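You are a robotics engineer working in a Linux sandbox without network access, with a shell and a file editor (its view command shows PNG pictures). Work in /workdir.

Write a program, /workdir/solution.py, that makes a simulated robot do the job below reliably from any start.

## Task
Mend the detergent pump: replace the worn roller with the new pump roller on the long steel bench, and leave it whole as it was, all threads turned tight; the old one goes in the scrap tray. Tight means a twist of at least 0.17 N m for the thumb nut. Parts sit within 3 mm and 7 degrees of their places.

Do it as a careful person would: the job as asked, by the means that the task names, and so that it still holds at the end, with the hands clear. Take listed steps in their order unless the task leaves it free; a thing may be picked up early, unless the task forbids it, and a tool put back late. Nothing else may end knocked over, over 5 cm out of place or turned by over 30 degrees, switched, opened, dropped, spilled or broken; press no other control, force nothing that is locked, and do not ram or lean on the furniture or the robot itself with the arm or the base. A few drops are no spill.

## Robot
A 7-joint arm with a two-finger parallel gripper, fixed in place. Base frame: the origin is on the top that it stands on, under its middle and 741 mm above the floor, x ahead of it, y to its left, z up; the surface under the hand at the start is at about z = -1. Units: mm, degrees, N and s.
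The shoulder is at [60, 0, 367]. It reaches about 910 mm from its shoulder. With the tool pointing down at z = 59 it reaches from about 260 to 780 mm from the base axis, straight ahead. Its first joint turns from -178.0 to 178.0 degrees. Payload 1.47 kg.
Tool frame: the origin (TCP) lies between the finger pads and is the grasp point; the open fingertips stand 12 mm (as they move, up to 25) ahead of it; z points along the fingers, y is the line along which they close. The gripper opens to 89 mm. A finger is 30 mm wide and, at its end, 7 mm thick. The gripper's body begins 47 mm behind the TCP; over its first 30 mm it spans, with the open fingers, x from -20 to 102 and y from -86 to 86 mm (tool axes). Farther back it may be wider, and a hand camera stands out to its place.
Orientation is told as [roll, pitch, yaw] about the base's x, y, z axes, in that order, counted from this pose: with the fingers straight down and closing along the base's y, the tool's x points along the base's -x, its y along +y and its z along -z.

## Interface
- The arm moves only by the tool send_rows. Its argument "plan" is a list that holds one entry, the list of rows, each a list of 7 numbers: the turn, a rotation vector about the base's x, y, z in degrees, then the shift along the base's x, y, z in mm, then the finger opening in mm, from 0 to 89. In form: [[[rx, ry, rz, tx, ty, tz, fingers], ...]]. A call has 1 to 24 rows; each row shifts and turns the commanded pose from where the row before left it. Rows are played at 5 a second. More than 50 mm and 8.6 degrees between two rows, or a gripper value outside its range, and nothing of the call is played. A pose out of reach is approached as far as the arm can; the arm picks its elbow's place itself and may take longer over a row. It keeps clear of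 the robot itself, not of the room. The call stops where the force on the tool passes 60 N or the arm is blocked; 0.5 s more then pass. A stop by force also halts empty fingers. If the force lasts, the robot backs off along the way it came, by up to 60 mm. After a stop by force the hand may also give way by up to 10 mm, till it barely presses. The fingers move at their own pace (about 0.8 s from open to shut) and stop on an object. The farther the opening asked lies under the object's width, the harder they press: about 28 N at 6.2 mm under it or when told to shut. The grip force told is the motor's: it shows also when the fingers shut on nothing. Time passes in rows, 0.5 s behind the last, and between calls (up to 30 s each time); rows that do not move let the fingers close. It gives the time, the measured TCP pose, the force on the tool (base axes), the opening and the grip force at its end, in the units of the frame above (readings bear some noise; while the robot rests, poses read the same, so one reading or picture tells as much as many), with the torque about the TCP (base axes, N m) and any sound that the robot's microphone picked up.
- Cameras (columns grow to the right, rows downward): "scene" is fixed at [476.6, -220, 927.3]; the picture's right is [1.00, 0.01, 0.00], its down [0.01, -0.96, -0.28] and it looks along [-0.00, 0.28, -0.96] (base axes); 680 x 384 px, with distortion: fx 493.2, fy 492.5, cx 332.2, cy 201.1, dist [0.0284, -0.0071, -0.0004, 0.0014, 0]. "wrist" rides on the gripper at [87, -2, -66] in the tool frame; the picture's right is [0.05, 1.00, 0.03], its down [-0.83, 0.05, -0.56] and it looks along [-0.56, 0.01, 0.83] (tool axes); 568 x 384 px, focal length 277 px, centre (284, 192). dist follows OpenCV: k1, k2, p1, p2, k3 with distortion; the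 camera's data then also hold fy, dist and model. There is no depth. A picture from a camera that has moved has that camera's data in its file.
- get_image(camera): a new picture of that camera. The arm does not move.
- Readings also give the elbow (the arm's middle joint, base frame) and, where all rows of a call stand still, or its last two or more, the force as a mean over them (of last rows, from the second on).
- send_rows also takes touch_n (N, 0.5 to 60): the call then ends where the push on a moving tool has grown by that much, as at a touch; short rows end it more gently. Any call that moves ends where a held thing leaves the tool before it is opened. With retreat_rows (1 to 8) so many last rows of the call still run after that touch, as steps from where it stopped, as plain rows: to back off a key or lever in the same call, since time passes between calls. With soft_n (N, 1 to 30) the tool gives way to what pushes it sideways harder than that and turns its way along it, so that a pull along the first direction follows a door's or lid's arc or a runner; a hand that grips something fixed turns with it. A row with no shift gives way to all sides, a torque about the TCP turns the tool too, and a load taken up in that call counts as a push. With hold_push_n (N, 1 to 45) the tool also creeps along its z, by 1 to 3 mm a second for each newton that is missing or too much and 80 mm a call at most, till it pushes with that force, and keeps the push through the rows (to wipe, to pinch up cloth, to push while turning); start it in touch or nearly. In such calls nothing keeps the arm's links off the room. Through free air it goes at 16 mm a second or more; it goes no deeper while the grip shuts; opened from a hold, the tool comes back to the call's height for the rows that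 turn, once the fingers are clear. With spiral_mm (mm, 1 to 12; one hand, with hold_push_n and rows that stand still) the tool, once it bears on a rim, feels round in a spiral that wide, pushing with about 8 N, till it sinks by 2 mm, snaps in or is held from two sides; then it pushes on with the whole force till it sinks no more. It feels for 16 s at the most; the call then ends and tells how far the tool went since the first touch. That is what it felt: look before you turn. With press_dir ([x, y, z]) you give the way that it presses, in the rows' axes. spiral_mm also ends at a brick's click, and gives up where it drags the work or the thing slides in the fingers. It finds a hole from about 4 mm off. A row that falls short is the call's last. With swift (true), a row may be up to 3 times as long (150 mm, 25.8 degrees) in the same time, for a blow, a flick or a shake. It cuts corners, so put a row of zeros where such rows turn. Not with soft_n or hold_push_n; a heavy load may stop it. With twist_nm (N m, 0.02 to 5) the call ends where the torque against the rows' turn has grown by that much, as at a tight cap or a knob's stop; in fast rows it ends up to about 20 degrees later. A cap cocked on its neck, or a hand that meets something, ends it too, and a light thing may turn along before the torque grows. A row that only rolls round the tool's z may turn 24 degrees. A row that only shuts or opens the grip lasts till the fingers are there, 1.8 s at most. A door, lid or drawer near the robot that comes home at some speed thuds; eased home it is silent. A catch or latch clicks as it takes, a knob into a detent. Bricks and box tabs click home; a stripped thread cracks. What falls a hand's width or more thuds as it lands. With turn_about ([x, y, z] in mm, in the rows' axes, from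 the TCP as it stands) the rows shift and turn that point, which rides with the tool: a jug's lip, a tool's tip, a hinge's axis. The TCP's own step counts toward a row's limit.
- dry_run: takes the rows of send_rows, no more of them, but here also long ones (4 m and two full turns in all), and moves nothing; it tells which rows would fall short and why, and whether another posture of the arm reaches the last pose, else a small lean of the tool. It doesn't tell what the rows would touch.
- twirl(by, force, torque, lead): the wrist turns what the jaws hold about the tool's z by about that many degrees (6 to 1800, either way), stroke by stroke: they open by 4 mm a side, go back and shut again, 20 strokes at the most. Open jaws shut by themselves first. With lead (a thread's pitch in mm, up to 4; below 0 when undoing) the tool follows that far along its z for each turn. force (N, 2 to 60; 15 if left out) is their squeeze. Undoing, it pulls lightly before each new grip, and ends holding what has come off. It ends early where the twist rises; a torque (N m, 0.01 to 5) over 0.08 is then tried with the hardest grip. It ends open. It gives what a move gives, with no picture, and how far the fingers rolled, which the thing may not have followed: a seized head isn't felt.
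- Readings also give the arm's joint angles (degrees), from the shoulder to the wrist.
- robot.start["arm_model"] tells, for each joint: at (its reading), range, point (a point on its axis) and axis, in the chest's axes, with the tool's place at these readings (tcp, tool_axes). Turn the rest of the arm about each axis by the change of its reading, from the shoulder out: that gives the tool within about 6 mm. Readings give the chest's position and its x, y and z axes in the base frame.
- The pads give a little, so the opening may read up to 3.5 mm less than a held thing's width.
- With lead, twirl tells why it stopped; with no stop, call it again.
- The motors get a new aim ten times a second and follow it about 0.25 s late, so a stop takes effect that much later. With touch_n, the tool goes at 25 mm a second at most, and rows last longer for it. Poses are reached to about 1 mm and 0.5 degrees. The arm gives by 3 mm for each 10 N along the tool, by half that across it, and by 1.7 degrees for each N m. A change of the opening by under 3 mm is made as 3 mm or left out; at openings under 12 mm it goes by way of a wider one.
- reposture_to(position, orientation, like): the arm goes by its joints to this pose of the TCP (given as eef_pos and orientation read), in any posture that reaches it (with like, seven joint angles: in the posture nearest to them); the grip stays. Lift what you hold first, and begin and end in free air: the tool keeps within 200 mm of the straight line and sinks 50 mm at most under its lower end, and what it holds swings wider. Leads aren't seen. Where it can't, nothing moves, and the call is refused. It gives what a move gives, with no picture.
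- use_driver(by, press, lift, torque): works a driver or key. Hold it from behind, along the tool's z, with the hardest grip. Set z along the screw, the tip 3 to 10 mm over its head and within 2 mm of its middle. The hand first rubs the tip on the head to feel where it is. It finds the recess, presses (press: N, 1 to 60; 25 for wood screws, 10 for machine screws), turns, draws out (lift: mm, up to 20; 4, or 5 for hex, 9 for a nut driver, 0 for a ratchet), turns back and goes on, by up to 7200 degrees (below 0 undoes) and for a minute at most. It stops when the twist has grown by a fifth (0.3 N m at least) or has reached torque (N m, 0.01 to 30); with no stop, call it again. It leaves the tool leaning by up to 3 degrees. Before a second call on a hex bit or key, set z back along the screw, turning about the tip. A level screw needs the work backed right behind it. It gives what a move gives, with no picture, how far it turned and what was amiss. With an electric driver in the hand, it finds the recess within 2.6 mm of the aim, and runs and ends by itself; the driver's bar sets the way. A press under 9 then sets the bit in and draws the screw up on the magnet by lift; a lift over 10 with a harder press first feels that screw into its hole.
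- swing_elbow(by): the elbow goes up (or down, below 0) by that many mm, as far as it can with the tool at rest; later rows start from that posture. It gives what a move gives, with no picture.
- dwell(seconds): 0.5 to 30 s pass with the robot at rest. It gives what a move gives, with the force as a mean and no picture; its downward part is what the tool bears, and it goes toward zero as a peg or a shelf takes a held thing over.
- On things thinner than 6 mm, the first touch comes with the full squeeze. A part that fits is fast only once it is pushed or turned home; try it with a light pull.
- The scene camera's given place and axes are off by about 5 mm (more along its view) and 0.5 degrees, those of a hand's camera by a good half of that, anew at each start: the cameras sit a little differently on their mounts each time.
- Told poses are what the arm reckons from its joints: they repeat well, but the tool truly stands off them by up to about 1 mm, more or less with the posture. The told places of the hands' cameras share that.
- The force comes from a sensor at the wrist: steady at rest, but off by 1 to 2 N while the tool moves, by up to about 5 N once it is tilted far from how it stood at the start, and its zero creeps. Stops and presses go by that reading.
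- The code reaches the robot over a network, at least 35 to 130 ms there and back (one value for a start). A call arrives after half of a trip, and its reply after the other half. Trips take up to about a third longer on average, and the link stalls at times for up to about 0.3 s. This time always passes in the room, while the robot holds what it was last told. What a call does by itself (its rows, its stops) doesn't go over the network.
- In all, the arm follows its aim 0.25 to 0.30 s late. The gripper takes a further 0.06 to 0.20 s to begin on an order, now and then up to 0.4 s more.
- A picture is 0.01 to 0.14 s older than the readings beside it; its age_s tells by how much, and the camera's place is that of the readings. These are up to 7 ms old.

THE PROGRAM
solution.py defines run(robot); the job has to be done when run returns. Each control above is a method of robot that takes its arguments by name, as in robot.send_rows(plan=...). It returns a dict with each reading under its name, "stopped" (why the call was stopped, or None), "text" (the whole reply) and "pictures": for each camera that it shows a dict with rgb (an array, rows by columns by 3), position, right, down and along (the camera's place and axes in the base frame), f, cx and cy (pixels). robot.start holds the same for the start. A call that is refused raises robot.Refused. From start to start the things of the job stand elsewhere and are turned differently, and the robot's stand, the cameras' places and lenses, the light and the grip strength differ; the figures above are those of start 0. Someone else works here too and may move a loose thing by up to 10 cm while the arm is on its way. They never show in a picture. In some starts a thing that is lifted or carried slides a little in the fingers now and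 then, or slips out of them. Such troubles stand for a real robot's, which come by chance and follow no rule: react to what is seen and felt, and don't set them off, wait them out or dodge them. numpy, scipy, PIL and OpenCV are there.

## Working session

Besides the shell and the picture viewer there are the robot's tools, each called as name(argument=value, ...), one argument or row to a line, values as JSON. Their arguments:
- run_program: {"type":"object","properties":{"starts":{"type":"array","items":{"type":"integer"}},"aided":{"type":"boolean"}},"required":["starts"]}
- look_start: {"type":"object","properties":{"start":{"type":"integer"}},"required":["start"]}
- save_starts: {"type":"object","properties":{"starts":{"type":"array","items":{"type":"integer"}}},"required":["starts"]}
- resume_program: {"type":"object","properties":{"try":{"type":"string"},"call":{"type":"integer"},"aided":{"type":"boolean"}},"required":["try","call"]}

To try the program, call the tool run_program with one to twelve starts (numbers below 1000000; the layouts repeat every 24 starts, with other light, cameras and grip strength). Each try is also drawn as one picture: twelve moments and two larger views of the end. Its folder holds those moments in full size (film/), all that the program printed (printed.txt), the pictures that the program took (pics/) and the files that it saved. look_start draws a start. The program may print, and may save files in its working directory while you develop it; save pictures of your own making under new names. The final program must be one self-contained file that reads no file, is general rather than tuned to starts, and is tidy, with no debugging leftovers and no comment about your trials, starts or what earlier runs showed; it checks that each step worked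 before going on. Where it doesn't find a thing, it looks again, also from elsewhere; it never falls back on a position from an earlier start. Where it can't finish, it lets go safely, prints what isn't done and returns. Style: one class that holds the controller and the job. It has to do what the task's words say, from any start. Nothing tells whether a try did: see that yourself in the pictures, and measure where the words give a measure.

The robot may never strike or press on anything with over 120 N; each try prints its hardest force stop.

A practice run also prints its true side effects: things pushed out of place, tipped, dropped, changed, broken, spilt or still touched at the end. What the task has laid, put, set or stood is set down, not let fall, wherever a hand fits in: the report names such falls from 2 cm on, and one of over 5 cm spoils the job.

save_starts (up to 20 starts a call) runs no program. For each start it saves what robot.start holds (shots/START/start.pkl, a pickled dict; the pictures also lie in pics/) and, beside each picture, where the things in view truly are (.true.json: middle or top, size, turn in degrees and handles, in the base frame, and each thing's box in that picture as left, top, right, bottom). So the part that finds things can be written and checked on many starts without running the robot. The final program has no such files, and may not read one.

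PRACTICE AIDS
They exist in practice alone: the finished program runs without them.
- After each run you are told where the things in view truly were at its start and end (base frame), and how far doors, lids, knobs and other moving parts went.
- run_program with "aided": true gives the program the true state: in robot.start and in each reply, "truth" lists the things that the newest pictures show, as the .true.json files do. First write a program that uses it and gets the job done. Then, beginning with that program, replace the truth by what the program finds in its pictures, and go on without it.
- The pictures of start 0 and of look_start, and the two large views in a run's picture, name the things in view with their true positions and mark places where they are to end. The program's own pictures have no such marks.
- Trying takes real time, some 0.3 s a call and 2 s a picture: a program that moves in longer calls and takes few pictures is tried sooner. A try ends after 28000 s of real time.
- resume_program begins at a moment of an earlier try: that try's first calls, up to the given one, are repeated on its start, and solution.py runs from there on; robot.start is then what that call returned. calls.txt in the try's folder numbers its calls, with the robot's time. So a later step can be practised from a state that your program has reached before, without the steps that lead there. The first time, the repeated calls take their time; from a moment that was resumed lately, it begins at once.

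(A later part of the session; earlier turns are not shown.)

```bash
cd /workdir && cat dev/p9*
```

```text
    # ------------------------------------------------------------ finding loose things

    def see_tray(self, views, centre):
        """Searches the pictures for the scrap tray, at a place and round it."""
        def scene(x):
            top = np.append(x[:2], self.origin[2] + TRAY_HEIGHT)
            return [(view, placed(tray_outline, view, top, rz(x[2]), x[3])) for view in views[::-3]]

        places = [*colour_spots(views, "red", np.append(centre[:2], self.origin[2] + 20), 330, 42)[:3], centre]
        fits = [fit(scene, [*place[:2], yaw, 1], [8, 8, 15, 0.02], (20, 14, 9, 6, 3, 2))
                for place in places for yaw in range(0, 180, 30)]
        x, shares = max(fits, key=lambda found: np.mean(found[1]) - 4 * abs(found[0][3] - 1))
        log('tray', x, np.array(shares))
        if agreed(shares) <= 0.6:
            return False
        self.tray = np.append(x[:2], self.origin[2] + TRAY_FLOOR), x[2]
        self.chart()
        return True

    def fit_part(self, part, views, top, spans):
        """Fits a part near a place: how well the pictures bear it out, its top and its yaw."""
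        def scene(x):
            return [(view, placed(part.outline, view, x[:3], rz(x[3]), self.scale)) for view in views]

        spread = [5, 5, 1e-3, max(part.period / 40, 1e-3)]
        turns = part.period * np.arange(-0.5, 0.5, 1 / 24) if part.period else [0]
        x, shares = max((fit(scene, [*top, part.yaw + turn], spread, spans) for turn in turns),
                        key=lambda found: sum(found[1]))
        return agreed(shares), x[:3], x[3]

    def fit_tilted(self, part, views, top):
        """Fits a part near a place, at any height and tilt: how well the pictures bear it out, its top and axes."""
        def axes(x):
            return rotation([*x[3:5], 0]) @ rz(x[5])

        def scene(x):
            return [(view, placed(part.outline, view, x[:3], axes(x), self.scale)) for view in views]

        def best(guesses):
            return max((fit(scene, guess, [5, 5, 8, 8, 8, 8], (6, 4, 2)) for guess in guesses),
                       key=lambda found: sum(found[1]))

        x = np.array([*top, 0, 0, part.yaw])
        for _ in range(2):
            x, _ = best([*x[:3], *tilt * rz(way)[0, :2], x[5]] for tilt in (10, 25, 40) for way in range(0, 360, 45))
            x, shares = best([*x[:5], x[5] + turn] for turn in range(0, part.period, 10))
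        return agreed(shares), x[:3], axes(x)

    def occupied(self, part, place):
        """Whether some other part is known to be there."""
        tops = [other.top if other.where == "bench" else self.on_pump(other.seat) for other in self.parts
                if other is not part and (other.where == "bench" or other.where == "pump" and other.seat is not None)]
        pins = [pin_place(angle, ROLLER_TOP) for angle in PIN_ANGLES]
        tops += [self.on_pump(pin) for pin in pins if part.seat is None or apart(pin, part.seat) > 1]
        return any(np.linalg.norm(top - place) < 12 for top in tops)

    def match_part(self, part, views, foot):
        """The pose of the part that best explains what is seen over a place: share, top, yaw and that pose.

        What looks like a toppled part but showed there before the work began is something else.
        """
        found = [(*self.fit_part(pose, views, foot + pose.height * self.scale * UP, (5, 3, 2)), pose)
                 for pose in (part, *part.falls)]
        share, top, _, pose = best = max(found, key=lambda trial: trial[0])
        if pose is not part and share > SEEN and self.first_views:
            if self.fit_part(pose, self.first_views, top, (3, 2))[0] > 0.35:
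                return found[0]
        log('see', part.name, foot, [round(float(f[0]), 2) for f in found])
        return best

    def see_part(self, part, views, centre, half):
        """Searches the pictures for a part that stands or lies on the bench or on the pump."""
        best = (0.0,)
        for level in (0.0, BASE_HIGH[2], KNOB_TOP - KNOB_HEIGHT)[:3 if part.falls else 1]:
            middle = np.append(centre[:2], self.origin[2] + (level + part.height) * self.scale)
            for spot in colour_spots(views, part.colour, middle, half, part.radius)[:12]:
                floor = self.floor_under(spot)
                if best[0] < 0.8 and abs(floor - level) < 10 and not self.occupied(part, spot):
                    trial = self.match_part(part, views, np.append(spot[:2], self.origin[2] + floor))
                    best = max(best, trial, key=lambda found: found[0])
        if best[0] < SEEN:
            return False
        self.note_seen(part, *best[1:])
        log('seen', part.name, part.where, part.top, part.yaw)
        self.relief[self.cells_near(part.top, part.radius + 12) & (self.relief < 60)] = BARE
        self.chart()
        return True

    @staticmethod
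    def note_seen(part, top, yaw, pose):
        part.where, part.top, part.yaw, part.fall = "bench" if pose is part else "toppled", top, yaw, pose

    def search(self, seen, centre, name):
        """Looks round a place from above, from ever more sides, until seen(views) holds."""
        views = []
        for turn, distance in ((0, -30), (70, 0), (-70, 0), (-130, 120), (-50, 150), (50, 150), (130, 120)):
            heading = azimuth(centre) + turn
            self.fly(centre + rz(heading) @ [distance, 0, 0], heading)
            views.append(self.look())
            if (len(views) > 1 and seen(views[-2:])) or (len(views) > 2 and seen(views[-4:])):
                return
        raise RuntimeError(f"the {name} was not found")

    def on_seat(self, part):
        """Looks whether a part is on its seat."""
        view = self.over_seat(part)
        home = self.on_pump(part.seat + part.proud * UP)
        share, top, yaw = self.fit_part(part, [view], home, (5, 3, 2))
        log('in place', part.name, share, top - home, yaw - self.yaw)
        askew = wrap(yaw - self.yaw, part.period) if part.period else 0.0
        return share > 0.5 and apart(top, home) < 2.5 and abs(askew) <= 5

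    def locate(self, part):
        """Finds a part that is lost, on its seat if it was last near it, and stands it up if it has toppled."""
        for _ in range(6):
            if part.where == "toppled":
                self.turn_up(part)
            if part.where != "lost":
                return
            centre, part.top = self.origin if part.top is None else part.top, None
            if apart(centre, self.on_pump(part.seat)) < 12 and self.on_seat(part):
                part.where = "pump"
            else:
                self.search(lambda views: self.see_part(part, views, centre, 280), centre, part.name)
        raise RuntimeError(f"the {part.name} could not be stood up")

    def find_worn_seat(self):
        """Tells the worn roller from the white ones by its colour."""
        for heading in (0, -50, 50):
            self.travel(self.on_pump(rz(heading) @ [-35, 0, NUT_TOP + 35]), self.yaw + heading)
            view = self.look()
            if not self.follow_pump(view):
                self.find_pump()
                continue
            seats = [pin_place(angle, ROLLER_TOP) for angle in PIN_ANGLES]
            rings = [rim(self.on_pump(seat), 6.8, LIGHT, 0)[:, :3] for seat in seats]
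            blues = np.array([np.median(sample(view["rgb"], project(view, ring))[:, 2]) for ring in rings])
            if blues.min() < 0.6 * np.median(blues):
                self.worn.seat = self.new.seat = seats[blues.argmin()]
                return
        raise RuntimeError("no roller looks worn")

    # ------------------------------------------------------------ taking a part

    def grip_point(self, part):
        """Where a gripped part's top lies in the tool frame."""
        return np.array([part.aside, 0.0, fingertip(2 * part.radius) - part.depth * self.scale])

    def gape(self, part):
        return 2 * part.radius * self.scale + 11

    def holds(self, part, leeway=4.0):
        return abs(self.reading["opening"] - 2 * part.radius * self.scale) < leeway

    def held_top(self):
        return self.position + self.axes @ self.offset

    def grip(self, part, leeway=4.0):
        self.play(self.rest(1, 0.0))
        if not self.holds(part, leeway):
            part.where = "lost"
            self.play(self.rest(1, self.gape(part)))
            raise RuntimeError(f"the fingers did not close on the {part.name}")

    def over_seat(self, part, heading=None):
        """Hovers over a part's seat, clear of the studs, and looks where the pump is."""
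        hang = part.height * self.scale + self.offset[2] + 18 if self.held else 37
        for _ in range(2):
            above = self.on_pump([*part.seat[:2], max(STUD_TOP, part.seat[2] + part.proud)]) + hang * UP
            self.travel(above, self.yaw if heading is None else heading, self.tilt if self.held else 0.0)
            view = self.look()
            if self.follow_pump(view):
                return view
            self.find_pump()
            self.chart()
        raise RuntimeError("the pump could not be made out")

    def plan_grasp(self, part):
        """The heading and lean at which to take a part off the bench; the cover is moved if it is in the way."""
        def pose(aside, *without):
            part.aside = aside
            self.chart([part, *without])
            return self.best_pose(part.top, self.grip_point(part), part.yaw if part.period else self.yaw,
                                  shunned=part.tried, opening=self.gape(part))

        room = pose(0)[0]
        if room < 0 and self.cover.where == "bench" and pose(0, self.cover)[0] > room + 3:
            self.take(self.cover)
            self.park(self.cover)
        room, _, *grasp = pose(0)
        if room < (2 if part.tried else -6):
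            room, _, *grasp = pose(max(ASIDES, key=lambda aside: min(pose(aside)[0], 3) - 0.3 * abs(aside)))
        if room < -15:
            raise RuntimeError(f"the hand cannot get to the {part.name}")
        return grasp

    def over_part(self, part):
        """Hovers over a part on the bench, turned so that the hand has room; true if it stands there."""
        heading, lean = self.plan_grasp(part)
        part.tried.append(heading)
        self.jaws = self.gape(part) + 16
        hovers = part.top - tool_axes(heading, lean) @ self.grip_point(part) + np.outer(np.arange(26, 110, 8), UP)
        self.travel(hovers[np.minimum(self.clearance(hovers, heading, lean), 4).argmax()], heading, lean)
        view, poses = self.look(), [part] + [fall for fall in part.falls if fall.tip == 180]
        share, *seen = max(((*self.fit_part(pose, [view], part.top, (9, 5, 3, 2)), pose) for pose in poses),
                           key=lambda found: found[0])
        log('over', part.name, share, seen[0] - part.top, seen[1] - part.yaw)
        part.where = "lost"
        if share > 0.5:
            self.note_seen(part, *seen)
        return part.where == "bench"

    def close_in(self, part):
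        """Brings the open fingers round a part."""
        for _ in range(3):
            self.locate(part)
            if part.where == "pump":
                self.jaws = self.gape(part) + 16
                self.over_seat(part)
                part.top, part.yaw = self.on_pump(part.seat + part.proud * UP), self.yaw
            elif not self.over_part(part):
                continue
            self.play(self.rest(1, self.gape(part)))
            self.approach(self.grip_point(part), part.top, (17, 5, 0))
            return
        raise RuntimeError(f"the {part.name} could not be made out")

    def note_grip(self, part):
        self.held, part.where, part.proud, part.spot, part.tried = part, "hand", 0.0, None, []
        self.offset = self.axes.T @ (part.top - self.position) * [1, 0, 1]
        self.tilt, self.twist = self.lean, part.yaw - self.heading
        self.chart()
        self.check_grip(self.look())

    def check_grip(self, view):
        """Sees how the held part sits in the fingers, where it may have slid; true if that is clear."""
        def scene(x):
            axes = self.axes @ tool_axes(0, x[3]).T @ rz(x[4])
            return [(view, placed(self.held.outline, view, self.position + self.axes @ x[:3], axes, self.scale))]

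        if not self.holds(self.held):
            raise RuntimeError(f"the {self.held.name} is no longer held")
        guess = np.array([*self.offset, self.tilt, self.twist])
        spread = np.array([2, 1, 1e-3, 1e-3, 3 if self.held.period else 1e-3])
        x, (share,) = fit(scene, guess, spread, (5, 3, 2))
        slid, (other,) = max((fit(scene, guess + [0, 0, drop, tilt, 0], spread + [2, 0, 4, 6, 0], (10, 6, 3, 2))
                              for drop in (0, 3, 6, 9, -3) for tilt in (0, -8, 8, -18, 18)), key=lambda found: found[1])
        log('grip', self.held.name, guess[:4], share, x - guess, other, slid - guess)
        shifted = share <= 0.5 or slid[2] > guess[2] + 0.8 or np.abs(slid - guess)[3:].max() > 4
        if shifted and other > share + (0.02 if abs(x[0] - guess[0]) > 1.5 else 0.15):
            x, share = slid, other
            log('SLID')
        if share > 0.5:
            self.offset, self.tilt, self.twist = x[:3], x[3], x[4]
        return share > 0.5

    def take(self, part):
        self.close_in(part)
        self.grip(part)
        lift = part.entry + 5 if part.where == "pump" else 10
        self.note_grip(part)
        if self.play(self.line(lift * UP, 2.5), touch_n=30.0):
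            raise RuntimeError(f"the {part.name} did not come up")

    # ------------------------------------------------------------ standing a toppled part up

    def plan_pinch(self, part, middle):
        """The heading and lean for a toppled part: leaning back over its top, else square to it, else askew."""
        period = part.fall.period or 30
        makeshifts = product((4, 1, -3, -8), (min(period, 90), 10), ASIDES, (*LEANS, LEAN_BACK))
        for least, step, aside, lean in (*product([1], [period], [0], part.fall.leans), *makeshifts):
            part.aside, self.jaws = aside * (abs(lean) <= 20), self.gape(part) + 5 * (step == 10)
            with suppress(RuntimeError):
                return self.best_pose(middle, pinch_point(lean, part.aside), part.yaw, leans=[lean],
                                      turns=range(0, 360, step), least=least)[2:]
        raise RuntimeError(f"the hand cannot get to the toppled {part.name}")

    def plan_release(self, part, point):
        """Where to put a pinched part: turned towards upright, or else so that the next grip can do that."""
        (spots, costs), outward = self.free_spots(part), azimuth(self.origin)
        costs = 0.3 * (costs - np.minimum(self.room_at(spots + 10 * UP), 80))
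        period, hand = part.fall.period or 30, {"least": 5, "opening": self.gape(part)}
        flip = 90 * round(wrap(part.yaw - self.heading, period) / 90)
        if not flip and self.lean < max(part.fall.leans) + 1:
            for lean, turns in product((LEAN_OUT, LEAN_OUT - 10), (range(-60, 61, 10), range(-110, 111, 5))):
< truncated lines 287-300 >
...e floor; tells where it is in the tool frame."""
        part.where = "lost"
        self.clear_spots()
        middle = part.top + (10 - part.fall.height * self.scale) * UP
        heading, lean = self.plan_pinch(part, middle)
        point = pinch_point(lean, part.aside)
        log('turn up', part.fall.tip, wrap(heading - azimuth(middle)), lean, 'aside', part.aside, 'skew', round(wrap(heading - part.yaw)))
        self.travel(middle + 42 * UP - tool_axes(heading, lean) @ point, heading, lean)
        self.approach(point, middle, (24, 8))
        self.lower(14)
        self.play(self.line(1.5 * UP, 2.0))
        self.grip(part, 9.0)
        self.rise(self.aim[2] + 45)
        return point

    def turn_up(self, part):
        """Turns a toppled part towards upright by leaning the hand out, or first moves it where that can be done."""
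        point = self.pinch(part)
        _, top, heading, lean = self.plan_release(part, point)
        log('release', top, wrap(heading - azimuth(top)), lean)
        self.travel(top + 42 * UP - tool_axes(heading, lean) @ point, heading, lean)
        if not (self.lower(34, step=4.6) or self.lower(28)):
            raise RuntimeError(f"the {part.name} found nothing to stand on")
        part.top = top
        self.play(self.line(1.5 * UP, 2.0) + self.rest(3, self.gape(part)))
        self.go(self.aim + 45 * UP, step=12.0)
        self.travel(self.aim, heading)

    # ------------------------------------------------------------ putting a part

    def height_over(self, top):
        """How high over that place the held part's top is."""
        if self.held_top()[2] > top[2] + 1.0 or not self.holds(self.held):
            self.check_grip(self.look())
        log('seat', self.held.name, self.held_top() - top)
        return self.held_top()[2] - top[2]

    def note_release(self, where):
        part, self.held = self.held, None
        part.where, part.top, part.yaw = where, self.held_top(), self.heading + self.twist
        part.spot, part.aside = None, 0.0
        self.play(self.rest(1, self.gape(part)))
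        self.chart()

    def let_go(self, where):
        self.note_release(where)
        self.go(self.aim + 32 * UP, step=12.0)

    def set_down(self, top, heading, lean):
        """Lowers the held part until it bears on something; tells how high over that place its top is then."""
        self.travel(top + 42 * UP - tool_axes(heading, lean) @ self.offset, heading, lean)
        if not (self.lower(32, step=4.6) or self.lower(22)):
            raise RuntimeError(f"the {self.held.name} found nothing to stand on")
        return self.height_over(top)

    def park(self, part):
        self.reserve(part)
        top, yaw = part.spot
        if self.set_down(top, yaw - self.twist, self.tilt) > 3.5 and self.check_grip(self.look()):
            if abs(self.tilt - self.lean) < 3:
                self.relief[self.cells_near(top, 20)] = 30
            raise RuntimeError(f"the {part.name} did not come to stand")
        self.let_go("bench")

    def look_at_tray(self):
        """Looks into the scrap tray, after finding it anew if it is not where it was."""
        for _ in range(4):
            if self.tray is None:
                self.search(lambda views: self.see_tray(views, self.origin), self.origin, "scrap tray")
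            middle = self.tray[0]
            place, sideways = within_reach(middle + 200 * UP), (-110, -90, -70, 70, 90, 110)
            self.travel(place, self.best_pose(place, 0 * UP, azimuth(middle), leans=[0], turns=sideways)[2])
            view = self.look()
            if not self.see_tray([view], middle):
                self.tray = None
            elif apart(self.tray[0], middle) < 12:
                return view
        raise RuntimeError("the scrap tray could not be made out")

    def in_tray(self, part):
        view = self.look_at_tray()
        log('in tray', [spot - self.tray[0] for spot in colour_spots([view], part.colour, self.tray[0] + 15 * UP, 36, part.radius)])
        return bool(colour_spots([view], part.colour, self.tray[0] + 15 * UP, 36, part.radius))

    def offer(self, part):
        """Lowers the held part over its seat, the way round it was, until it bears on something."""
        home, entry = self.on_pump(part.seat), part.entry * self.scale

        def ease(heading):
            strain = abs(wrap(heading - self.easy_heading(home))) > WRIST_RANGE
            return min(self.clearance(home + 70 * UP, heading, self.tilt, load=False)[0], 8) - 100 * strain

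        turns = np.arange(0, 360, part.period) - self.twist if part.period else (0, -30, 30, -60, 60)
        if not self.check_grip(self.over_seat(part, max((self.yaw + turn for turn in turns), key=ease))):
            raise RuntimeError(f"the {part.name} could not be made out in the fingers")
        askew = wrap(bearing(self.axes[:, 1]) + 90 + self.twist - self.yaw, part.period) if part.period else 0.0
        self.go(heading=self.heading - askew, lean=self.tilt)
        self.approach(self.offset, self.on_pump(part.seat), (entry + 14, entry + 8, entry + 5))
        self.lower(entry + 10)

    def feel_top(self, part):
        """Touches a part on the pump with shut fingers; true if it is down on its seat."""
        self.play(self.rest(1, 0.0))
        top = self.on_pump(part.seat)
        self.go(top + (fingertip(0) + part.entry + 6) * UP, lean=0.0)
        self.lower(part.entry + 12)
        height = self.position[2] - fingertip(0) - top[2]
        log('top', part.name, height)
        self.go(self.aim + 25 * UP, step=12.0)
        return -3.5 < height < 1.2

    # ------------------------------------------------------------ the thumb nuts

    def follow_nut(self, nut):
        """Shifts the pump's place so that the gripped nut lies midway between the fingers."""
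        across = self.axes[:, 1] * [1, 1, 0]
        self.origin = self.origin + across * (across @ (self.position - self.on_pump(nut.seat)))

    def regrip(self, nut, heading):
        """Opens, swings back to that heading and grips the nut again, true to its stud."""
        def miss():
            return self.on_pump(nut.seat) + nut.proud * UP - self.position - self.axes @ self.grip_point(nut)

        if self.holds(nut):
            self.follow_nut(nut)
        self.jaws = self.gape(nut) - 2
        if self.play(self.rest() + self.roll(self.turn_to(self.aim, heading), (miss() + self.position - self.aim)[2])):
            raise RuntimeError("the hand could not swing back")
        if np.linalg.norm(miss()) > 0.8:
            self.go(self.aim + 0.8 * miss(), lean=0.0)
        self.grip(nut)
        self.follow_nut(nut)

    def unscrew(self, nut):
        """Turns a nut until a light pull takes it off. The first stroke presses the pump down to hold it."""
        self.close_in(nut)
        low, high = self.free_arc(self.aim)
        for stroke in range(int(360 * (THREAD / PITCH + 5) / (high - low))):
            self.regrip(nut, low)
            rise = min(PITCH * (high - low) / 360, THREAD + 0.8 - nut.proud)
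            rows = self.roll(high - low, rise) if stroke else (
                self.line(-PRESS * UP, 2.0) + self.roll(40, step=8.0) + self.roll(high - low - 40, PRESS + rise))
            if self.play(rows):
                raise RuntimeError("a thumb nut does not turn")
            nut.proud += rise
            if nut.proud > THREAD - 2.0 and not self.tug(7):
                log('off after', stroke + 1, nut.proud)
                nut.top = self.position + self.axes @ self.grip_point(nut)
                self.note_grip(nut)
                return
        raise RuntimeError("a thumb nut does not come off")

    def start_thread(self, nut):
        """Sets the held nut on its stud and turns it until its thread holds it against a light pull."""
        if abs(self.tilt) > 3 or nut.aside:
            self.park(nut)
            self.take(nut)
        self.offer(nut)
        for attempt in range(3):
            log('seat', nut.name, self.held_top() - self.on_pump(nut.seat))
            if attempt == 2:
                self.feel_in()
            self.play(self.roll(-40, -0.6, 20.0))
            if self.tug(4):
                self.follow_nut(nut)
                nut.proud = THREAD - 0.5
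                self.let_go("pump")
                return
            self.play(self.roll(40))
            self.lower(16)
        raise RuntimeError("a thumb nut did not catch its thread")

    def tighten(self, nut, heading):
        """Turns a nut on slowly, pressing the pump down; true once it resists with the twist TIGHT."""
        self.regrip(nut, heading)
        self.play(self.line(-PRESS * UP, 2.0) + self.rest(2))
        twists = [0.0]
        while len(twists) < 16 and np.mean(twists[-2:]) < TIGHT:
            self.play(self.roll(-3.0, step=1.5))
            twists.append(self.reading["ft_torque"][2])
        log('tighten', np.array(twists), self.reading['wrist_force'])
        self.play(self.line(PRESS * UP, 4.0))
        return np.mean(twists[-2:]) >= TIGHT

    def run_down(self, nut):
        """Turns a nut down its thread, slowly where its seat is near, and tightens it."""
        self.close_in(nut)
        low, high = self.free_arc(self.aim)
        for stroke in range(int(360 * (THREAD / PITCH + 5) / (high - low))):
            self.regrip(nut, high)
            feed = min(PITCH * (high - low) / 360, nut.proud)
            nut.proud -= feed
            press, step = (PRESS, 11.0) if nut.proud < 1.1 else (0.7, 23.5)
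            self.play(self.line(-press * UP, 2.0))
            if self.play(self.roll(low - high, -feed, step), twist_nm=0.08):
                log('twist stop after', (stroke + 1) * (high - low) + self.turn_to(self.aim, low))
                if self.tighten(nut, (high + low) / 2 + 25):
                    self.play(self.rest(1, self.gape(nut)))
                    self.go(self.aim + 25 * UP, step=12.0)
                    return
        raise RuntimeError("a thumb nut does not get tight")

    # ------------------------------------------------------------ the job's steps

    def set_aside(self, part):
        self.locate(part)
        if part.where != "bench":
            if part.spot is None:
                self.share_bench()
            (self.unscrew if part.where == "pump" and part.name == "thumb nut" else self.take)(part)
            self.park(part)

    def scrap(self, part):
        if part.where not in ("lost", "tray") or not self.in_tray(part):
            self.take(part)
            self.look_at_tray()
            tops = ground_grid(self.tray[0], 7, 7, self.tray[0][2] + part.height * self.scale).reshape(-1, 3)
            if self.set_down(*self.best_pose(tops, self.offset, azimuth(tops[0]), opening=self.gape(part))[1:]) > 12:
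                raise RuntimeError(f"the {part.name} did not get down into the tray")
            self.let_go("lost")
            if not self.in_tray(part):
                raise RuntimeError(f"the {part.name} does not show in the tray")
        part.where = "tray"

    def refit(self, part):
        self.take(part)
        self.offer(part)
        home = self.on_pump(part.seat)
        if self.height_over(home) > 1.5:
            self.lower(part.entry + 10, touch=7.0)
        if self.height_over(home) > 1.5:
            self.feel_in()
            if self.height_over(home) > 2.5:
                raise RuntimeError(f"the {part.name} did not go into its place")
            self.origin = self.origin + (self.held_top() - home) * [1, 1, 0]
        self.let_go("pump")
        if not self.on_seat(part) or (part.period and not self.feel_top(part)):
            raise RuntimeError(f"the {part.name} is not in its place")

    def fasten(self, nut):
        self.locate(nut)
        if nut.where != "pump":
            self.take(nut)
            self.start_thread(nut)
        self.run_down(nut)
        if not self.feel_top(nut):
            raise RuntimeError("a thumb nut is not down on the cover")
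        nut.proud = 0.0

    def recover(self):
        """Gets the hand empty and clear after a mishap, and notes a part that has left it."""
        self.play(self.rest(2))
        part = self.held
        if part and not self.holds(part):
            self.note_release("lost")
        elif not part and not self.jaws and self.reading["opening"] > 5:
            self.lower(self.aim[2], step=4.6)
            self.play(self.rest(1, min(self.reading["opening"] + 10, 89)))
        caught = self.aim[2] < 200 and self.play(self.line(35 * UP, 2.5), touch_n=5.0)
        if caught and self.held and self.holds(part):
            part.proud = min(self.held_top()[2] - self.on_pump(part.seat)[2], part.entry)
            self.let_go("pump")
        log_lost(self, part)
        if self.held:
            self.park(part)

    def persist(self, step, *parts):
        """Does a step, starting it afresh after each mishap; tells the last one if it never works."""
        trouble = None
        for _ in range(TRIES):
            try:
                if trouble:
                    self.recover()
                step(*parts)
                return None
            except (RuntimeError, self.robot.Refused) as mishap:
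                trouble = str(mishap)
                log('MISHAP', step.__name__, trouble[:110], self.position, self.reading['opening'])
        return trouble

    def withdraw(self):
        """Takes the hand up and away, after setting down whatever it still holds."""
        if self.held:
            self.lower(self.aim[2], step=4.6)
            self.let_go("lost")
        self.fly(self.aim, self.heading)

    def run(self):
        first, second = self.nuts
        steps = [("find the pump", self.survey),
                 ("take off the first thumb nut", self.set_aside, first),
                 ("take off the second thumb nut", self.set_aside, second),
                 ("take off the cover", self.set_aside, self.cover),
                 ("take off the retainer", self.set_aside, self.retainer),
                 ("find the worn roller", self.find_worn_seat),
                 ("put the worn roller in the scrap tray", self.scrap, self.worn),
                 ("fit the new roller", self.refit, self.new),
                 ("refit the retainer", self.refit, self.retainer),
                 ("refit the cover", self.refit, self.cover),
                 ("fasten the second thumb nut", self.fasten, second),
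                 ("fasten the first thumb nut", self.fasten, first)]
        for done, (_, *step) in enumerate(steps):
            trouble = self.persist(*step)
            if trouble:
                print(f"Stopped, as {trouble}. Not done: {', '.join(left[0] for left in steps[done:])}.")
                self.persist(self.recover)
                break
        trouble = self.persist(self.withdraw)
        if trouble:
            print(f"The hand is not clear, as {trouble}.")


def run(robot):
    PumpRepair(robot).run()
```

```bash
cd /workdir && cat dev/p0_head.py dev/p3_models.py dev/p4_find.py
```

```text
"""Replaces the worn roller of the detergent pump.

The pump is opened (thumb nuts, cover, retainer), the worn roller goes to the scrap tray, the
new one onto its pin, and the pump is closed and tightened. Parts are found by fitting their
outlines to the hand camera's pictures. Units: mm, degrees, N, N m.
"""
from contextlib import suppress
from itertools import product
from types import SimpleNamespace

import cv2
import numpy as np
from scipy import ndimage
from scipy.spatial.transform import Rotation as Rot

UP = np.array([0.0, 0.0, 1.0])
FINGERS_DOWN = np.diag([-1.0, 1.0, -1.0])
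LIGHT, BLUE, FAINT = 0, 1, 2

# The pump at its nominal size, from the bench under its rotor; x runs through the studs.
BASE_LOW, BASE_HIGH = (-74.6, -63.0, -10.0), (74.6, 55.4, 43.0)
NOZZLE_X, NOZZLE_Y, NOZZLE_RADIUS, NOZZLE_TOP = 52.0, -71.0, 8.0, 27.0
WELL_RADIUS, WELL_TOP = 39.6, 53.3
STUD_X, STUD_TOP, PITCH, THREAD = 59.6, 100.5, 1.0, 5.8
POST_RADIUS, POST_TOP = 7.6, 88.8
PIN_CIRCLE, PIN_ANGLES, PIN_TOP = 23.1, (90.0, 210.0, 330.0), 75.5
ROLLER_TOP, ROLLER_RADIUS, ROLLER_HEIGHT, ROLLER_BORE = 69.1, 9.6, 23.0, 3.15
HUB_TOP, HUB_RADIUS, HUB_HEIGHT, RETAINER_HEIGHT, EYE_RADIUS, EYE_BORE = 85.6, 7.5, 12.55, 16.5, 7.1, 3.45
KNOB_TOP, KNOB_RADIUS, KNOB_HEIGHT = 110.1, 9.5, 16.0
COVER_RADIUS, COVER_HEIGHT, EAR_RADIUS, EAR_BORE = 47.4, 67.8, 10.7, 3.85
NUT_TOP, NUT_RADIUS, NUT_HEAD, NUT_HEIGHT, NUT_BORE, NUT_COLLAR = 113.3, 12.3, 12.9, 19.5, 3.3, 8.0
NUT_RESTS = (90.0, NUT_RADIUS), (58.0, 13.8)
TRAY_HALF, TRAY_HEIGHT, TRAY_FLOOR = (40.0, 45.0), 28.0, 4.0

# The arm: the wrist lies inward of the TCP and behind it, and keeps within a span of the shoulder.
SHOULDER = np.array([60.0, 0.0, 367.0])
WRIST_INWARD, WRIST_BEHIND, WRIST_FOLDED, WRIST_SPAN = 76.0, 247.0, 170.0, 628.0
NEAREST, WIDEST_SWING, WRIST_RANGE = 270.0, 97.0, 145.0
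# The forearm joins the wrist from the right. Discs (inward, right, up) cover both, with room for their sway.
WRIST_DISCS, WRIST_RADIUS = ((-6, -18, -52), (0, 46, -54), (84, 30, -17)), 58.0

BENCH_GUESS = -5.0                      # the bench's height until it is measured
HIGH, SURVEY_HEIGHT = 335.0, 400.0      # heights of the TCP for crossing the bench and for mapping it
LEANS = (*range(0, 33, 4), -8, -16)     # leans of the tool for a grasp, the preferred first
ASIDES = (0, 8, -8, 12, -12)            # spots of the pads for a grasp, from their middle to their edges
LEAN_BACK, LEAN_OUT = -25.0, 45.0       # leans at which a toppled part is best taken and set down
CELL, BARE = 3.0, -100.0                # the map's cell size, and its height for an empty cell
LEVELS = np.arange(-10.0, 300.0, 10.0)  # heights over the bench at which the room is charted
SEEN = 0.65                             # the share of an outline that has to show in a search
PRESS = 3.8                             # how far the hand bears down on a nut to keep the pump still
TIGHT = 0.26                            # 0.17 N m and a margin for the sensor's noise
TRIES = 4                               # attempts at each step



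# ---------------------------------------------------------------- the things' outlines
# A loose part has its origin in the middle of its top face.

def moved(model, origin):
    def outline(eye):
        rows = model(eye - origin)
        rows[:, :3] += origin
        return rows
    return outline


def pin_place(angle, z):
    return rz(angle) @ np.array([PIN_CIRCLE, 0.0, z])


def base_outline(eye):
    rows = slab(BASE_LOW, BASE_HIGH, 4.2, eye, BLUE, 1)
    rows[rows[:, 2] < 8, 11] = 0
    return np.vstack([rows, rim(WELL_TOP * UP, WELL_RADIUS, BLUE, -1)])


def posts_outline(eye):
    return np.vstack([flanks(np.array([x, 0, POST_TOP - 2]), POST_RADIUS, 42, eye, LIGHT, -1, 8)
                      for x in (-STUD_X, STUD_X)])


def nut_outline(eye):
    return np.vstack([drum(NUT_RADIUS, NUT_HEAD, 0.95, eye, LIGHT, -1), rim(0 * UP, NUT_BORE, LIGHT, -1, 16)])


def knob_outline(eye):
    return drum(KNOB_RADIUS, KNOB_HEIGHT - 1, 0.0, eye, LIGHT, -1)


def cover_outline(eye):
    rows = [knob_outline(eye), rim(-KNOB_HEIGHT * UP, COVER_RADIUS, FAINT, 0)]
    for x in (-STUD_X, STUD_X):
        middle = np.array([x, 0.0, -KNOB_HEIGHT])
        ear = rim(middle, EAR_RADIUS, FAINT, 0)
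        ear[:, 11] = np.hypot(ear[:, 0], ear[:, 1]) > COVER_RADIUS + 5
        hole = rim(middle, EAR_BORE, FAINT, 0, 16)
        rows += [ear, hole]
    return np.vstack(rows)


def retainer_outline(eye):
    rows = [drum(HUB_RADIUS, HUB_HEIGHT, 0.8, eye, BLUE, -1, foot=False)]
    for angle in PIN_ANGLES:
        middle = pin_place(angle, -HUB_HEIGHT)
        ring = rim(middle, EYE_RADIUS, BLUE, -1, 24)
        ring[:, 11] = ring[:, 6:8] @ unit(middle[:2]) > -0.7
        near = np.sum((eye - ring[:, :3]) * ring[:, 6:9], 1) > 0
        ring[near, 2] -= 2.65
        rows += [ring, rim(middle, EYE_BORE, BLUE, 1, 12)]
    return np.vstack(rows)


def roller_outline(eye):
    return np.vstack([drum(ROLLER_RADIUS, ROLLER_HEIGHT - 1.3, 0.1, eye, LIGHT, 0),
                      rim(0 * UP, ROLLER_BORE, LIGHT, -1, 16)])


def upturned_nut_outline(eye):
    step = NUT_HEIGHT - NUT_HEAD
    head = moved(lambda at: drum(NUT_RADIUS, NUT_HEAD, 0.95, at, LIGHT, -1), -step * UP)
    return np.vstack([head(eye), drum(NUT_COLLAR, step, 0.5, eye, FAINT, 0), rim(0 * UP, NUT_BORE, LIGHT, -1, 16)])


def lying_outline(drums, polarity, tip):
    """A stack of cylinders (radius, from, to), the uppermost first, tipped over towards x by that angle."""
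    axes = rotation([0, tip, 0])

    def outline(eye):
        eye, rows = axes.T @ eye, []
        for index, (radius, low, high) in enumerate(drums):
            rows.append(flanks(high * UP, radius, high - low, eye, LIGHT, polarity, int((high - low) / 2)))
            for end, way in ((low, -1), (high, 1))[:1 if index else 2]:
                ring = rim((end - 0.3 * way) * UP, radius - 0.5, LIGHT, polarity)
                ring[:, 11] = (np.sum((eye - ring[:, :3]) * ring[:, 6:9], 1) > 0) != (way * (eye[2] - end) > 0)
                ring[:, 8] = way
                rows.append(ring)
        rows = np.vstack(rows)
        rows[:, :9] = (rows[:, :9].reshape(-1, 3) @ axes.T).reshape(-1, 9)
        return rows
    return outline


def tray_outline(eye):
    rows = []
    for turn in range(4):
        outward, along = rz(90 * turn).T[:2]
        places = TRAY_HALF[turn % 2] * outward + np.outer(np.linspace(-30, 30, 14), along)
        rows.append(edge_rows(places, along, outward, BLUE, -1, (eye - places) @ outward < 0.25 * eye[2]))
    return np.vstack(rows)


def fingertip(opening):
    """How far the fingertips stand ahead of the TCP."""
    return float(np.interp(opening, (0, 18, 30, 45, 65, 89), (24.3, 24.9, 24.6, 23.2, 19.5, 12.0)))


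def pinch_point(lean, aside=0.0):
    """The spot of the pads that comes lowest at that lean, or one that far aside, in the tool frame."""
    return np.array([aside or -0.28 * lean, 0.0, 18.0])


def finger_blocks(opening):
    """The corners of the fingers and their knuckles, in the tool frame."""
    tip, inner = fingertip(opening), opening / 2
    blocks = (((15.5, inner, inner + 8, tip + 1), (15.5, inner, inner + 15, tip - 45)),
              ((16, inner + 8, inner + 26, tip - 38), (20, 14, inner + 45, -70)))
    return np.array([[(sx * x, side * y, z) for x, *ys, z in block for y in ys for sx in (-1, 1)]
                     for block in blocks for side in (-1, 1)])


def hand_discs(opening):
    """The hand's underside as level discs: x, y, z in the tool frame, and radius."""
    half, tip = opening / 2, fingertip(opening)
    finger = np.array([(-8, half + 3, tip, 8), (8, half + 3, tip, 8), (0, half + 2, 0, 16),
                       (0, half + 18, -15, 18), (0, half + 26, -45, 22)])
    body = [(0, 0, -47, 28), (0, 0, -75, 45), (0, 0, -130, 52), (-38, 0, -88, 22),
            (45, 0, -50, 22), (85, 0, -47, 24), (108, 0, -60, 24)]
    return np.vstack([finger, finger * [1, -1, 1, 1], body])


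def make_fall(outline, height, tip, period):
    """A way in which a part lies when it is tipped over by that angle, its outline's origin that high.

    leans are the grips from which the hand can turn it back so far that it settles nearer to upright.
    """
    leans = [lean for lean in (LEAN_BACK, -16, -8, 0) if LEAN_OUT - lean >= min(tip, 90) * 2 / 3]
    return SimpleNamespace(outline=outline, height=height, tip=tip, period=period, leans=leans, yaw=0.0)


def make_part(name, outline, colour, radius, height, seat, entry, depth=13.0, period=0, discs=(), falls=()):
    """A loose part. It meets its pins at the height entry over its seat.

    It is gripped that deep, and aside from the middle of the pads where room is short.
    where is "pump" (proud of its seat by that much), "hand", "bench", "tray", "toppled" or "lost".
    """
    return SimpleNamespace(
        name=name, outline=outline, colour=colour, radius=radius, height=height, seat=seat, entry=entry,
        depth=depth, period=period, discs=np.array([(0, 0, radius), *discs], float), falls=falls,
        where="pump", proud=0.0, aside=0.0, top=None, yaw=0.0, fall=None, spot=None, tried=[])


def make_nut(x):
    half = NUT_HEAD / 2
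    drums = (NUT_RADIUS, -half, half), (NUT_COLLAR, half - NUT_HEIGHT, -half)
    falls = [make_fall(lying_outline(drums, -1, tip), height, tip, 360) for tip, height in NUT_RESTS]
    falls.append(make_fall(upturned_nut_outline, NUT_HEIGHT, 180, 0))
    return make_part("thumb nut", nut_outline, "black", NUT_RADIUS, NUT_HEIGHT, np.array([x, 0, NUT_TOP]),
                     STUD_TOP + NUT_HEIGHT - NUT_TOP, falls=falls)


def make_roller(name, colour):
    lying = lying_outline([(ROLLER_RADIUS, -ROLLER_HEIGHT / 2, ROLLER_HEIGHT / 2)], 0, 90)
    return make_part(name, roller_outline, colour, ROLLER_RADIUS, ROLLER_HEIGHT, None,
                     PIN_TOP + ROLLER_HEIGHT - ROLLER_TOP, falls=[make_fall(lying, ROLLER_RADIUS, 90, 180)])


def make_cover():
    return make_part("cover", cover_outline, "black", KNOB_RADIUS, COVER_HEIGHT, KNOB_TOP * UP, STUD_TOP - POST_TOP,
                     period=180, discs=[(0, 0, COVER_RADIUS), (STUD_X, 0, EAR_RADIUS), (-STUD_X, 0, EAR_RADIUS)])


def make_retainer():
    eyes = [(*pin_place(angle, 0)[:2], EYE_RADIUS) for angle in PIN_ANGLES]
    return make_part("retainer", retainer_outline, "orange", HUB_RADIUS, RETAINER_HEIGHT, HUB_TOP * UP,
                     PIN_TOP - ROLLER_TOP, depth=10.0, period=120, discs=eyes)


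# ---------------------------------------------------------------- finding things by colour

def colour_maps(view):
    """How much of each colour a pixel has (0 to 1), with the colour cast taken out."""
    tones = np.log(view["rgb"] + 5.0)
    light = tones.mean(2)
    plain = (light > np.percentile(light, 35)) & (np.ptp(tones, axis=2) < 0.45)
    tones -= np.median(tones[plain] if plain.sum() > 500 else tones.reshape(-1, 3), axis=0)
    r, g, b = np.moveaxis(tones, 2, 0)
    yellow = (g - b) - 0.6 * (r - g)
    around = cv2.medianBlur(view["channels"][..., LIGHT].astype(np.uint8), 41)
    return {
        "blue": ramp(b - r, 0.35, 0.65),
        "red": ramp(r - g, 0.42, 0.6) * ramp(yellow, 0.2, 0.05),
        "orange": ramp(r - b, 0.35, 0.6) * ramp(r - g, 0.25, 0.38) * ramp((g - b) - 0.3 * (r - g), -0.1, 0.02),
        "brown": ramp(g, -0.25, -0.5) * ramp(r - b, 0.2, 0.35) * ramp(yellow, -0.06, 0.04) * ramp(r - g, 0.6, 0.45),
        "white": ramp(light - np.log(around + 5.0), 0.0, 0.3) * ramp(np.ptp(tones, axis=2), 0.35, 0.2),
        "black": ramp(tones.max(2), -0.4, -0.8) * ramp(np.ptp(tones, axis=2), 0.6, 0.35),
    }


def pump_candidates(view, centre, half):
    """Rough places of the pump in a picture from afar: (score, origin, yaw), the best first."""
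    colours, step = colour_maps(view), 5.0

    def layer(name, z):
        return sample(colours[name], project(view, ground_grid(centre, half, step, z)))

    grid = ground_grid(centre, half, step, BENCH_GUESS)
    top = layer("blue", BENCH_GUESS + BASE_HIGH[2])
    around = np.minimum(top, layer("blue", BENCH_GUESS))
    black = cv2.dilate(cv2.blur(layer("black", BENCH_GUESS + NUT_TOP - 6), (3, 3)), np.ones((2, 2)))
    tray = cv2.dilate(cv2.blur(layer("red", BENCH_GUESS + 15), (13, 13)), np.ones((41, 41)))
    cells = ground_grid((0, 0), 170, step, 0)
    yaws, scores = np.arange(0, 360, 7.5), []
    for yaw in yaws:
        x, y, _ = np.moveaxis(cells @ rz(yaw), 2, 0)
        beyond = np.maximum(np.abs(x) - BASE_HIGH[0], np.maximum(y - BASE_HIGH[1], BASE_LOW[1] - y))
        knobs = np.hypot(np.minimum(np.abs(x), np.abs(np.abs(x) - STUD_X)), y) < 6
        terms = ((top, (beyond < -2) & (np.hypot(x, y) > 46), 1.0), (top, np.hypot(x, y) < 30, -0.3),
                 (around, (beyond > 4) & (beyond < 22), -1.0), (black, knobs, 0.5),
                 (tray, np.hypot(x - 155, y) < 12, 0.25))
        scores.append(sum(cv2.filter2D(image, -1, (gain * mask / mask.sum()).astype(np.float32))
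                          for image, mask, gain in terms))
    best, turn = np.max(scores, 0), np.argmax(scores, 0)
    best[np.hypot(grid[..., 0], grid[..., 1]) > 800] = 0
    peaks = np.argwhere((best == ndimage.maximum_filter(best, 25)) & (best > 0.6))
    return sorted(((best[i, j], grid[i, j], yaws[turn[i, j]]) for i, j in peaks), key=lambda c: -c[0])


def seen_colour(views, colour, grid):
    """How much of that colour the views agree to see at each point of a level grid."""
    layers = []
    for view in views:
        pixels = project(view, grid)
        layers.append(np.ma.array(sample(colour_maps(view)[colour], pixels), mask=~in_sight(view, pixels)))
    return np.ma.median(np.ma.stack(layers), axis=0).filled(0).astype(np.float32)


def colour_spots(views, colour, centre, half, radius):
    """Places at the level of centre where a patch of that colour and size shows, the clearest first."""
    step = radius / 6
    grid = ground_grid(centre, half, step, centre[2])
    distance = np.linalg.norm(ground_grid((0, 0), 2 * radius, step, 0), axis=2) / radius
    inside, outside = distance < 1, (distance > 1.4) & (distance < 2)
    score = cv2.filter2D(seen_colour(views, colour, grid), -1, inside / inside.sum() - outside / outside.sum())
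    peaks = np.argwhere((score == ndimage.maximum_filter(score, 13)) & (score > 0.12))
    return [grid[i, j] for i, j in sorted(peaks, key=lambda peak: -score[tuple(peak)])]


def colour_lumps(views, colour, foot, half, radius):
    """Places above and round foot where all views show a lump of that colour and size, the clearest first."""
    grid = np.array([ground_grid(foot, half, 4.0, foot[2] + level) for level in range(4, 150, 4)])
    layers = []
    for view in views:
        size = radius * view["focal"][0] / np.linalg.norm(foot + 70 * UP - view["eye"])
        image, pixels = colour_maps(view)[colour], project(view, grid)
        lumps = cv2.GaussianBlur(image, (0, 0), 0.6 * size) - cv2.GaussianBlur(image, (0, 0), 2 * size)
        layers.append(np.ma.array(sample(lumps, pixels), mask=~in_sight(view, pixels)))
    layers = np.ma.stack(layers)
    score = (layers.min(0) + layers.mean(0)).filled(0) * (layers.count(0) > 1)
    peaks = np.argwhere((score == ndimage.maximum_filter(score, (15, 7, 7))) & (score > 0.1))
    return [grid[tuple(peak)] for peak in sorted(peaks, key=lambda peak: -score[tuple(peak)])]
```

```bash
cd /workdir && cat dev/p6_arm.py
```

```text
class PumpRepair:
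    """The arm's controller and the job."""

    def __init__(self, robot):
        self.robot = robot
        self.reading = robot.start
        self.aim, self.aim_axes = self.position, self.axes
        self.jaws = float(robot.start["opening"])
        self.fix, self.tare = np.zeros(6), np.zeros(3)
        self.origin, self.yaw, self.scale = None, 0.0, 1.0
        self.grid = self.relief = self.room = self.tray = self.held = None
        self.first_views = []
        self.offset, self.tilt, self.twist = np.zeros(3), 0.0, 0.0
        self.nuts, self.cover, self.retainer = [make_nut(STUD_X), make_nut(-STUD_X)], make_cover(), make_retainer()
        self.worn, self.new = make_roller("worn roller", "brown"), make_roller("new roller", "white")
        self.new.where = "lost"
        self.parts = [self.cover, self.retainer, *self.nuts, self.worn, self.new]

    # ------------------------------------------------------------ readings and motion

    @property
    def position(self):
        return np.array(self.reading["eef_pos"], float)

    @property
    def axes(self):
        return Rot.from_euler("xyz", self.reading["orientation"], degrees=True).as_matrix() @ FINGERS_DOWN

    @property
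    def heading(self):
        return bearing(self.aim_axes[:, 1]) + 90

    @property
    def lean(self):
        return float(np.degrees(np.arcsin(self.aim_axes[2, 0])))

    def easy_heading(self, place):
        """The heading at which the last joint would be in the middle of its range there."""
        return self.heading + self.reading["joint angles"][6] + wrap(azimuth(place) - azimuth(self.position))

    def turn_to(self, place, heading):
        """The turn to that heading which keeps the last joint within its range."""
        easy = self.easy_heading(place)
        return easy + wrap(heading - easy) - self.heading

    def play(self, rows, **options):
        """Plays rows of (turn, shift, opening) and tells why they were stopped, if they were."""
        rows = np.array(rows, float)
        rows[:, :6] = np.diff(np.round(np.cumsum(rows[:, :6], 0), 1), axis=0, prepend=0)
        for part in np.array_split(rows, (len(rows) + 23) // 24):
            self.reading = self.robot.send_rows(plan=[part.tolist()], **options)
            self.jaws = float(part[-1, 6])
            travel = part[:, 3:6].sum(0)
            trace(self, part, options)
            if "blocked" in str(self.reading["stopped"]):
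                self.note_block()
                raise RuntimeError("the arm was blocked")
            if self.reading["stopped"] or "hold_push_n" in options:
                if "touch_n" in options and not part[:, :3].any():
                    self.aim = self.aim + unit(travel) * (unit(travel) @ (self.position - self.aim))
                else:
                    self.aim, self.aim_axes = self.position, self.axes
                return self.reading["stopped"]
            self.aim = self.aim + travel
            for turn in part[:, :3]:
                self.aim_axes = rotation(turn) @ self.aim_axes
            if "touch_n" in options and np.linalg.norm(self.position - self.aim) > 12:
                self.aim, self.aim_axes = self.position, self.axes
                raise RuntimeError("the arm did not get where it should")
        return None

    def rest(self, count=1, opening=None):
        return [[0, 0, 0, 0, 0, 0, self.jaws if opening is None else opening]] * count

    def line(self, shift, step):
        count = max(1, int(np.ceil(np.linalg.norm(shift) / step)))
        return [[0, 0, 0, *(np.asarray(shift) / count), self.jaws]] * count

    def roll(self, angle, rise=0.0, step=23.5):
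        """Rows that roll the tool about its own axis, anticlockwise from above."""
        count = max(1, int(np.ceil(abs(angle) / step)))
        back = -self.aim_axes[:, 2]
        return [[*(back * angle / count), *(back * rise / count), self.jaws]] * count

    def go(self, place=None, heading=None, lean=None, step=35.0):
        """Moves through free air in a straight line, and once more if that ends off the mark."""
        place = self.aim if place is None else np.array(place, float)
        heading = self.heading if heading is None else heading
        goal = tool_axes(heading, self.lean if lean is None else lean)
        for _ in range(2):
            turn, shift = self.turn_to(place, heading), place - self.aim
            tip = Rot.from_matrix((rz(turn) @ self.aim_axes).T @ goal).as_rotvec(degrees=True)
            count = 1 + int(max(np.linalg.norm(shift) / step, np.hypot(turn, np.linalg.norm(tip)) / 8.0))
            stages = [rz(turn * t) @ self.aim_axes @ rotation(tip * t) for t in np.linspace(0, 1, count + 1)]
            stopped = self.play([[*Rot.from_matrix(b @ a.T).as_rotvec(degrees=True), *(shift / count), self.jaws]
                                 for a, b in zip(stages, stages[1:])])
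            if stopped:
                raise RuntimeError(f"a move was {stopped}")
            if np.linalg.norm(self.position - place) > 2.5:
                self.play(self.rest(2))
            if np.linalg.norm(self.position - place) <= 2.5:
                return
            self.aim, self.aim_axes = self.position, self.axes
        if np.linalg.norm(self.position - place) > 6:
            raise RuntimeError("the arm did not get where it should")

    def rise(self, height, stretch=10.0):
        """Goes straight up, drawing in and righting the tool as far as the reach calls for that."""
        above = np.array([*self.aim[:2], height])
        if height > self.aim[2] + 1:
            place = above if reaches(above, self.heading, self.lean, stretch) else within_reach(above)
            self.go(place, lean=self.lean if reaches(place, self.heading, self.lean, stretch) else 0.0)

    def raise_elbow(self):
        """Brings the arm back into an upright plane if its elbow has swung aside and there is a way."""
        _, shoulder, swivel, elbow, _, wrist, roll = self.reading["joint angles"]
        if abs(swivel) > 40:
            with suppress(self.robot.Refused):
                self.reading = self.robot.reposture_to(
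                    position=self.reading["eef_pos"], orientation=self.reading["orientation"],
                    like=[azimuth(self.position), shoulder, 0.0, elbow, 0.0, wrist, roll])
                self.aim, self.aim_axes = self.position, self.axes
                trace(self, None, None)
            log('REPOSTURE', swivel, self.reading["joint angles"])

    def fly(self, place, heading, height=HIGH):
        """Goes round the base above everything on the bench, as near to the place as is easy."""
        goal = within_reach(np.array([*place[:2], height]))
        self.rise(HIGH, 1.0)
        self.raise_elbow()
        start, swing = azimuth(self.aim), azimuth(goal) - azimuth(self.aim)
        radii = apart(self.aim, SHOULDER), apart(goal, SHOULDER)
        legs = int(abs(swing) // 35) + 1 + (abs(start) > WIDEST_SWING + 1)
        for leg in range(1, legs):
            radius = np.interp(leg, (0, legs), radii)
            self.go(SHOULDER + rz(start + swing * leg / legs) @ [radius, 0, height - SHOULDER[2]],
                    self.heading + swing / legs, step=48.0)
        self.go(goal, heading, 0.0, step=48.0)

    def approach(self, point, target, heights, touch=6.0):
        """Brings a point of the tool down over a target in legs that each undo the last one's error."""
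        for height in heights:
            shift = target + height * UP - (self.position + self.axes @ point)
            if self.play(self.line(shift, 5.0), touch_n=touch):
                raise RuntimeError("something is in the way")
        self.tare = self.reading["wrist_force"]

    def lower(self, depth, touch=3.0, step=1.2):
        """Goes down until something bears the tool; true if it does."""
        return bool(self.play(self.line(-depth * UP, step), touch_n=touch))

    def tug(self, height):
        """Pulls up lightly; true if something holds the tool back."""
        for _ in range(3):
            start = self.position[2]
            if not self.play(self.line(height * UP, 0.7), touch_n=3.0):
                break
            if self.position[2] < start + 0.5:
                return True
        return False

    def feel_in(self):
        """Presses down and feels round for a hole, then gives way to whatever force is left."""
        self.play(self.rest(2), hold_push_n=6.0, spiral_mm=4.0, press_dir=[0, 0, -1])
        for _ in range(4):
            force = np.subtract(self.reading["wrist_force"], self.tare)
            if np.linalg.norm(force) > 2.5:
                self.play(self.line(0.5 * force, 3.0))
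                self.aim = self.position

    def look(self):
        self.play(self.rest())
        reply = self.robot.get_image(camera="wrist")
        trace(self, None, None)
        log_truth(self, reply)
        fingers = self.position + finger_blocks(self.reading["opening"]) @ self.axes.T
        return hide(make_view(reply["pictures"]["wrist"], self.fix), fingers)

    def overview(self):
        trace(self, None, None)
        return make_view(self.robot.get_image(camera="scene")["pictures"]["scene"])
```

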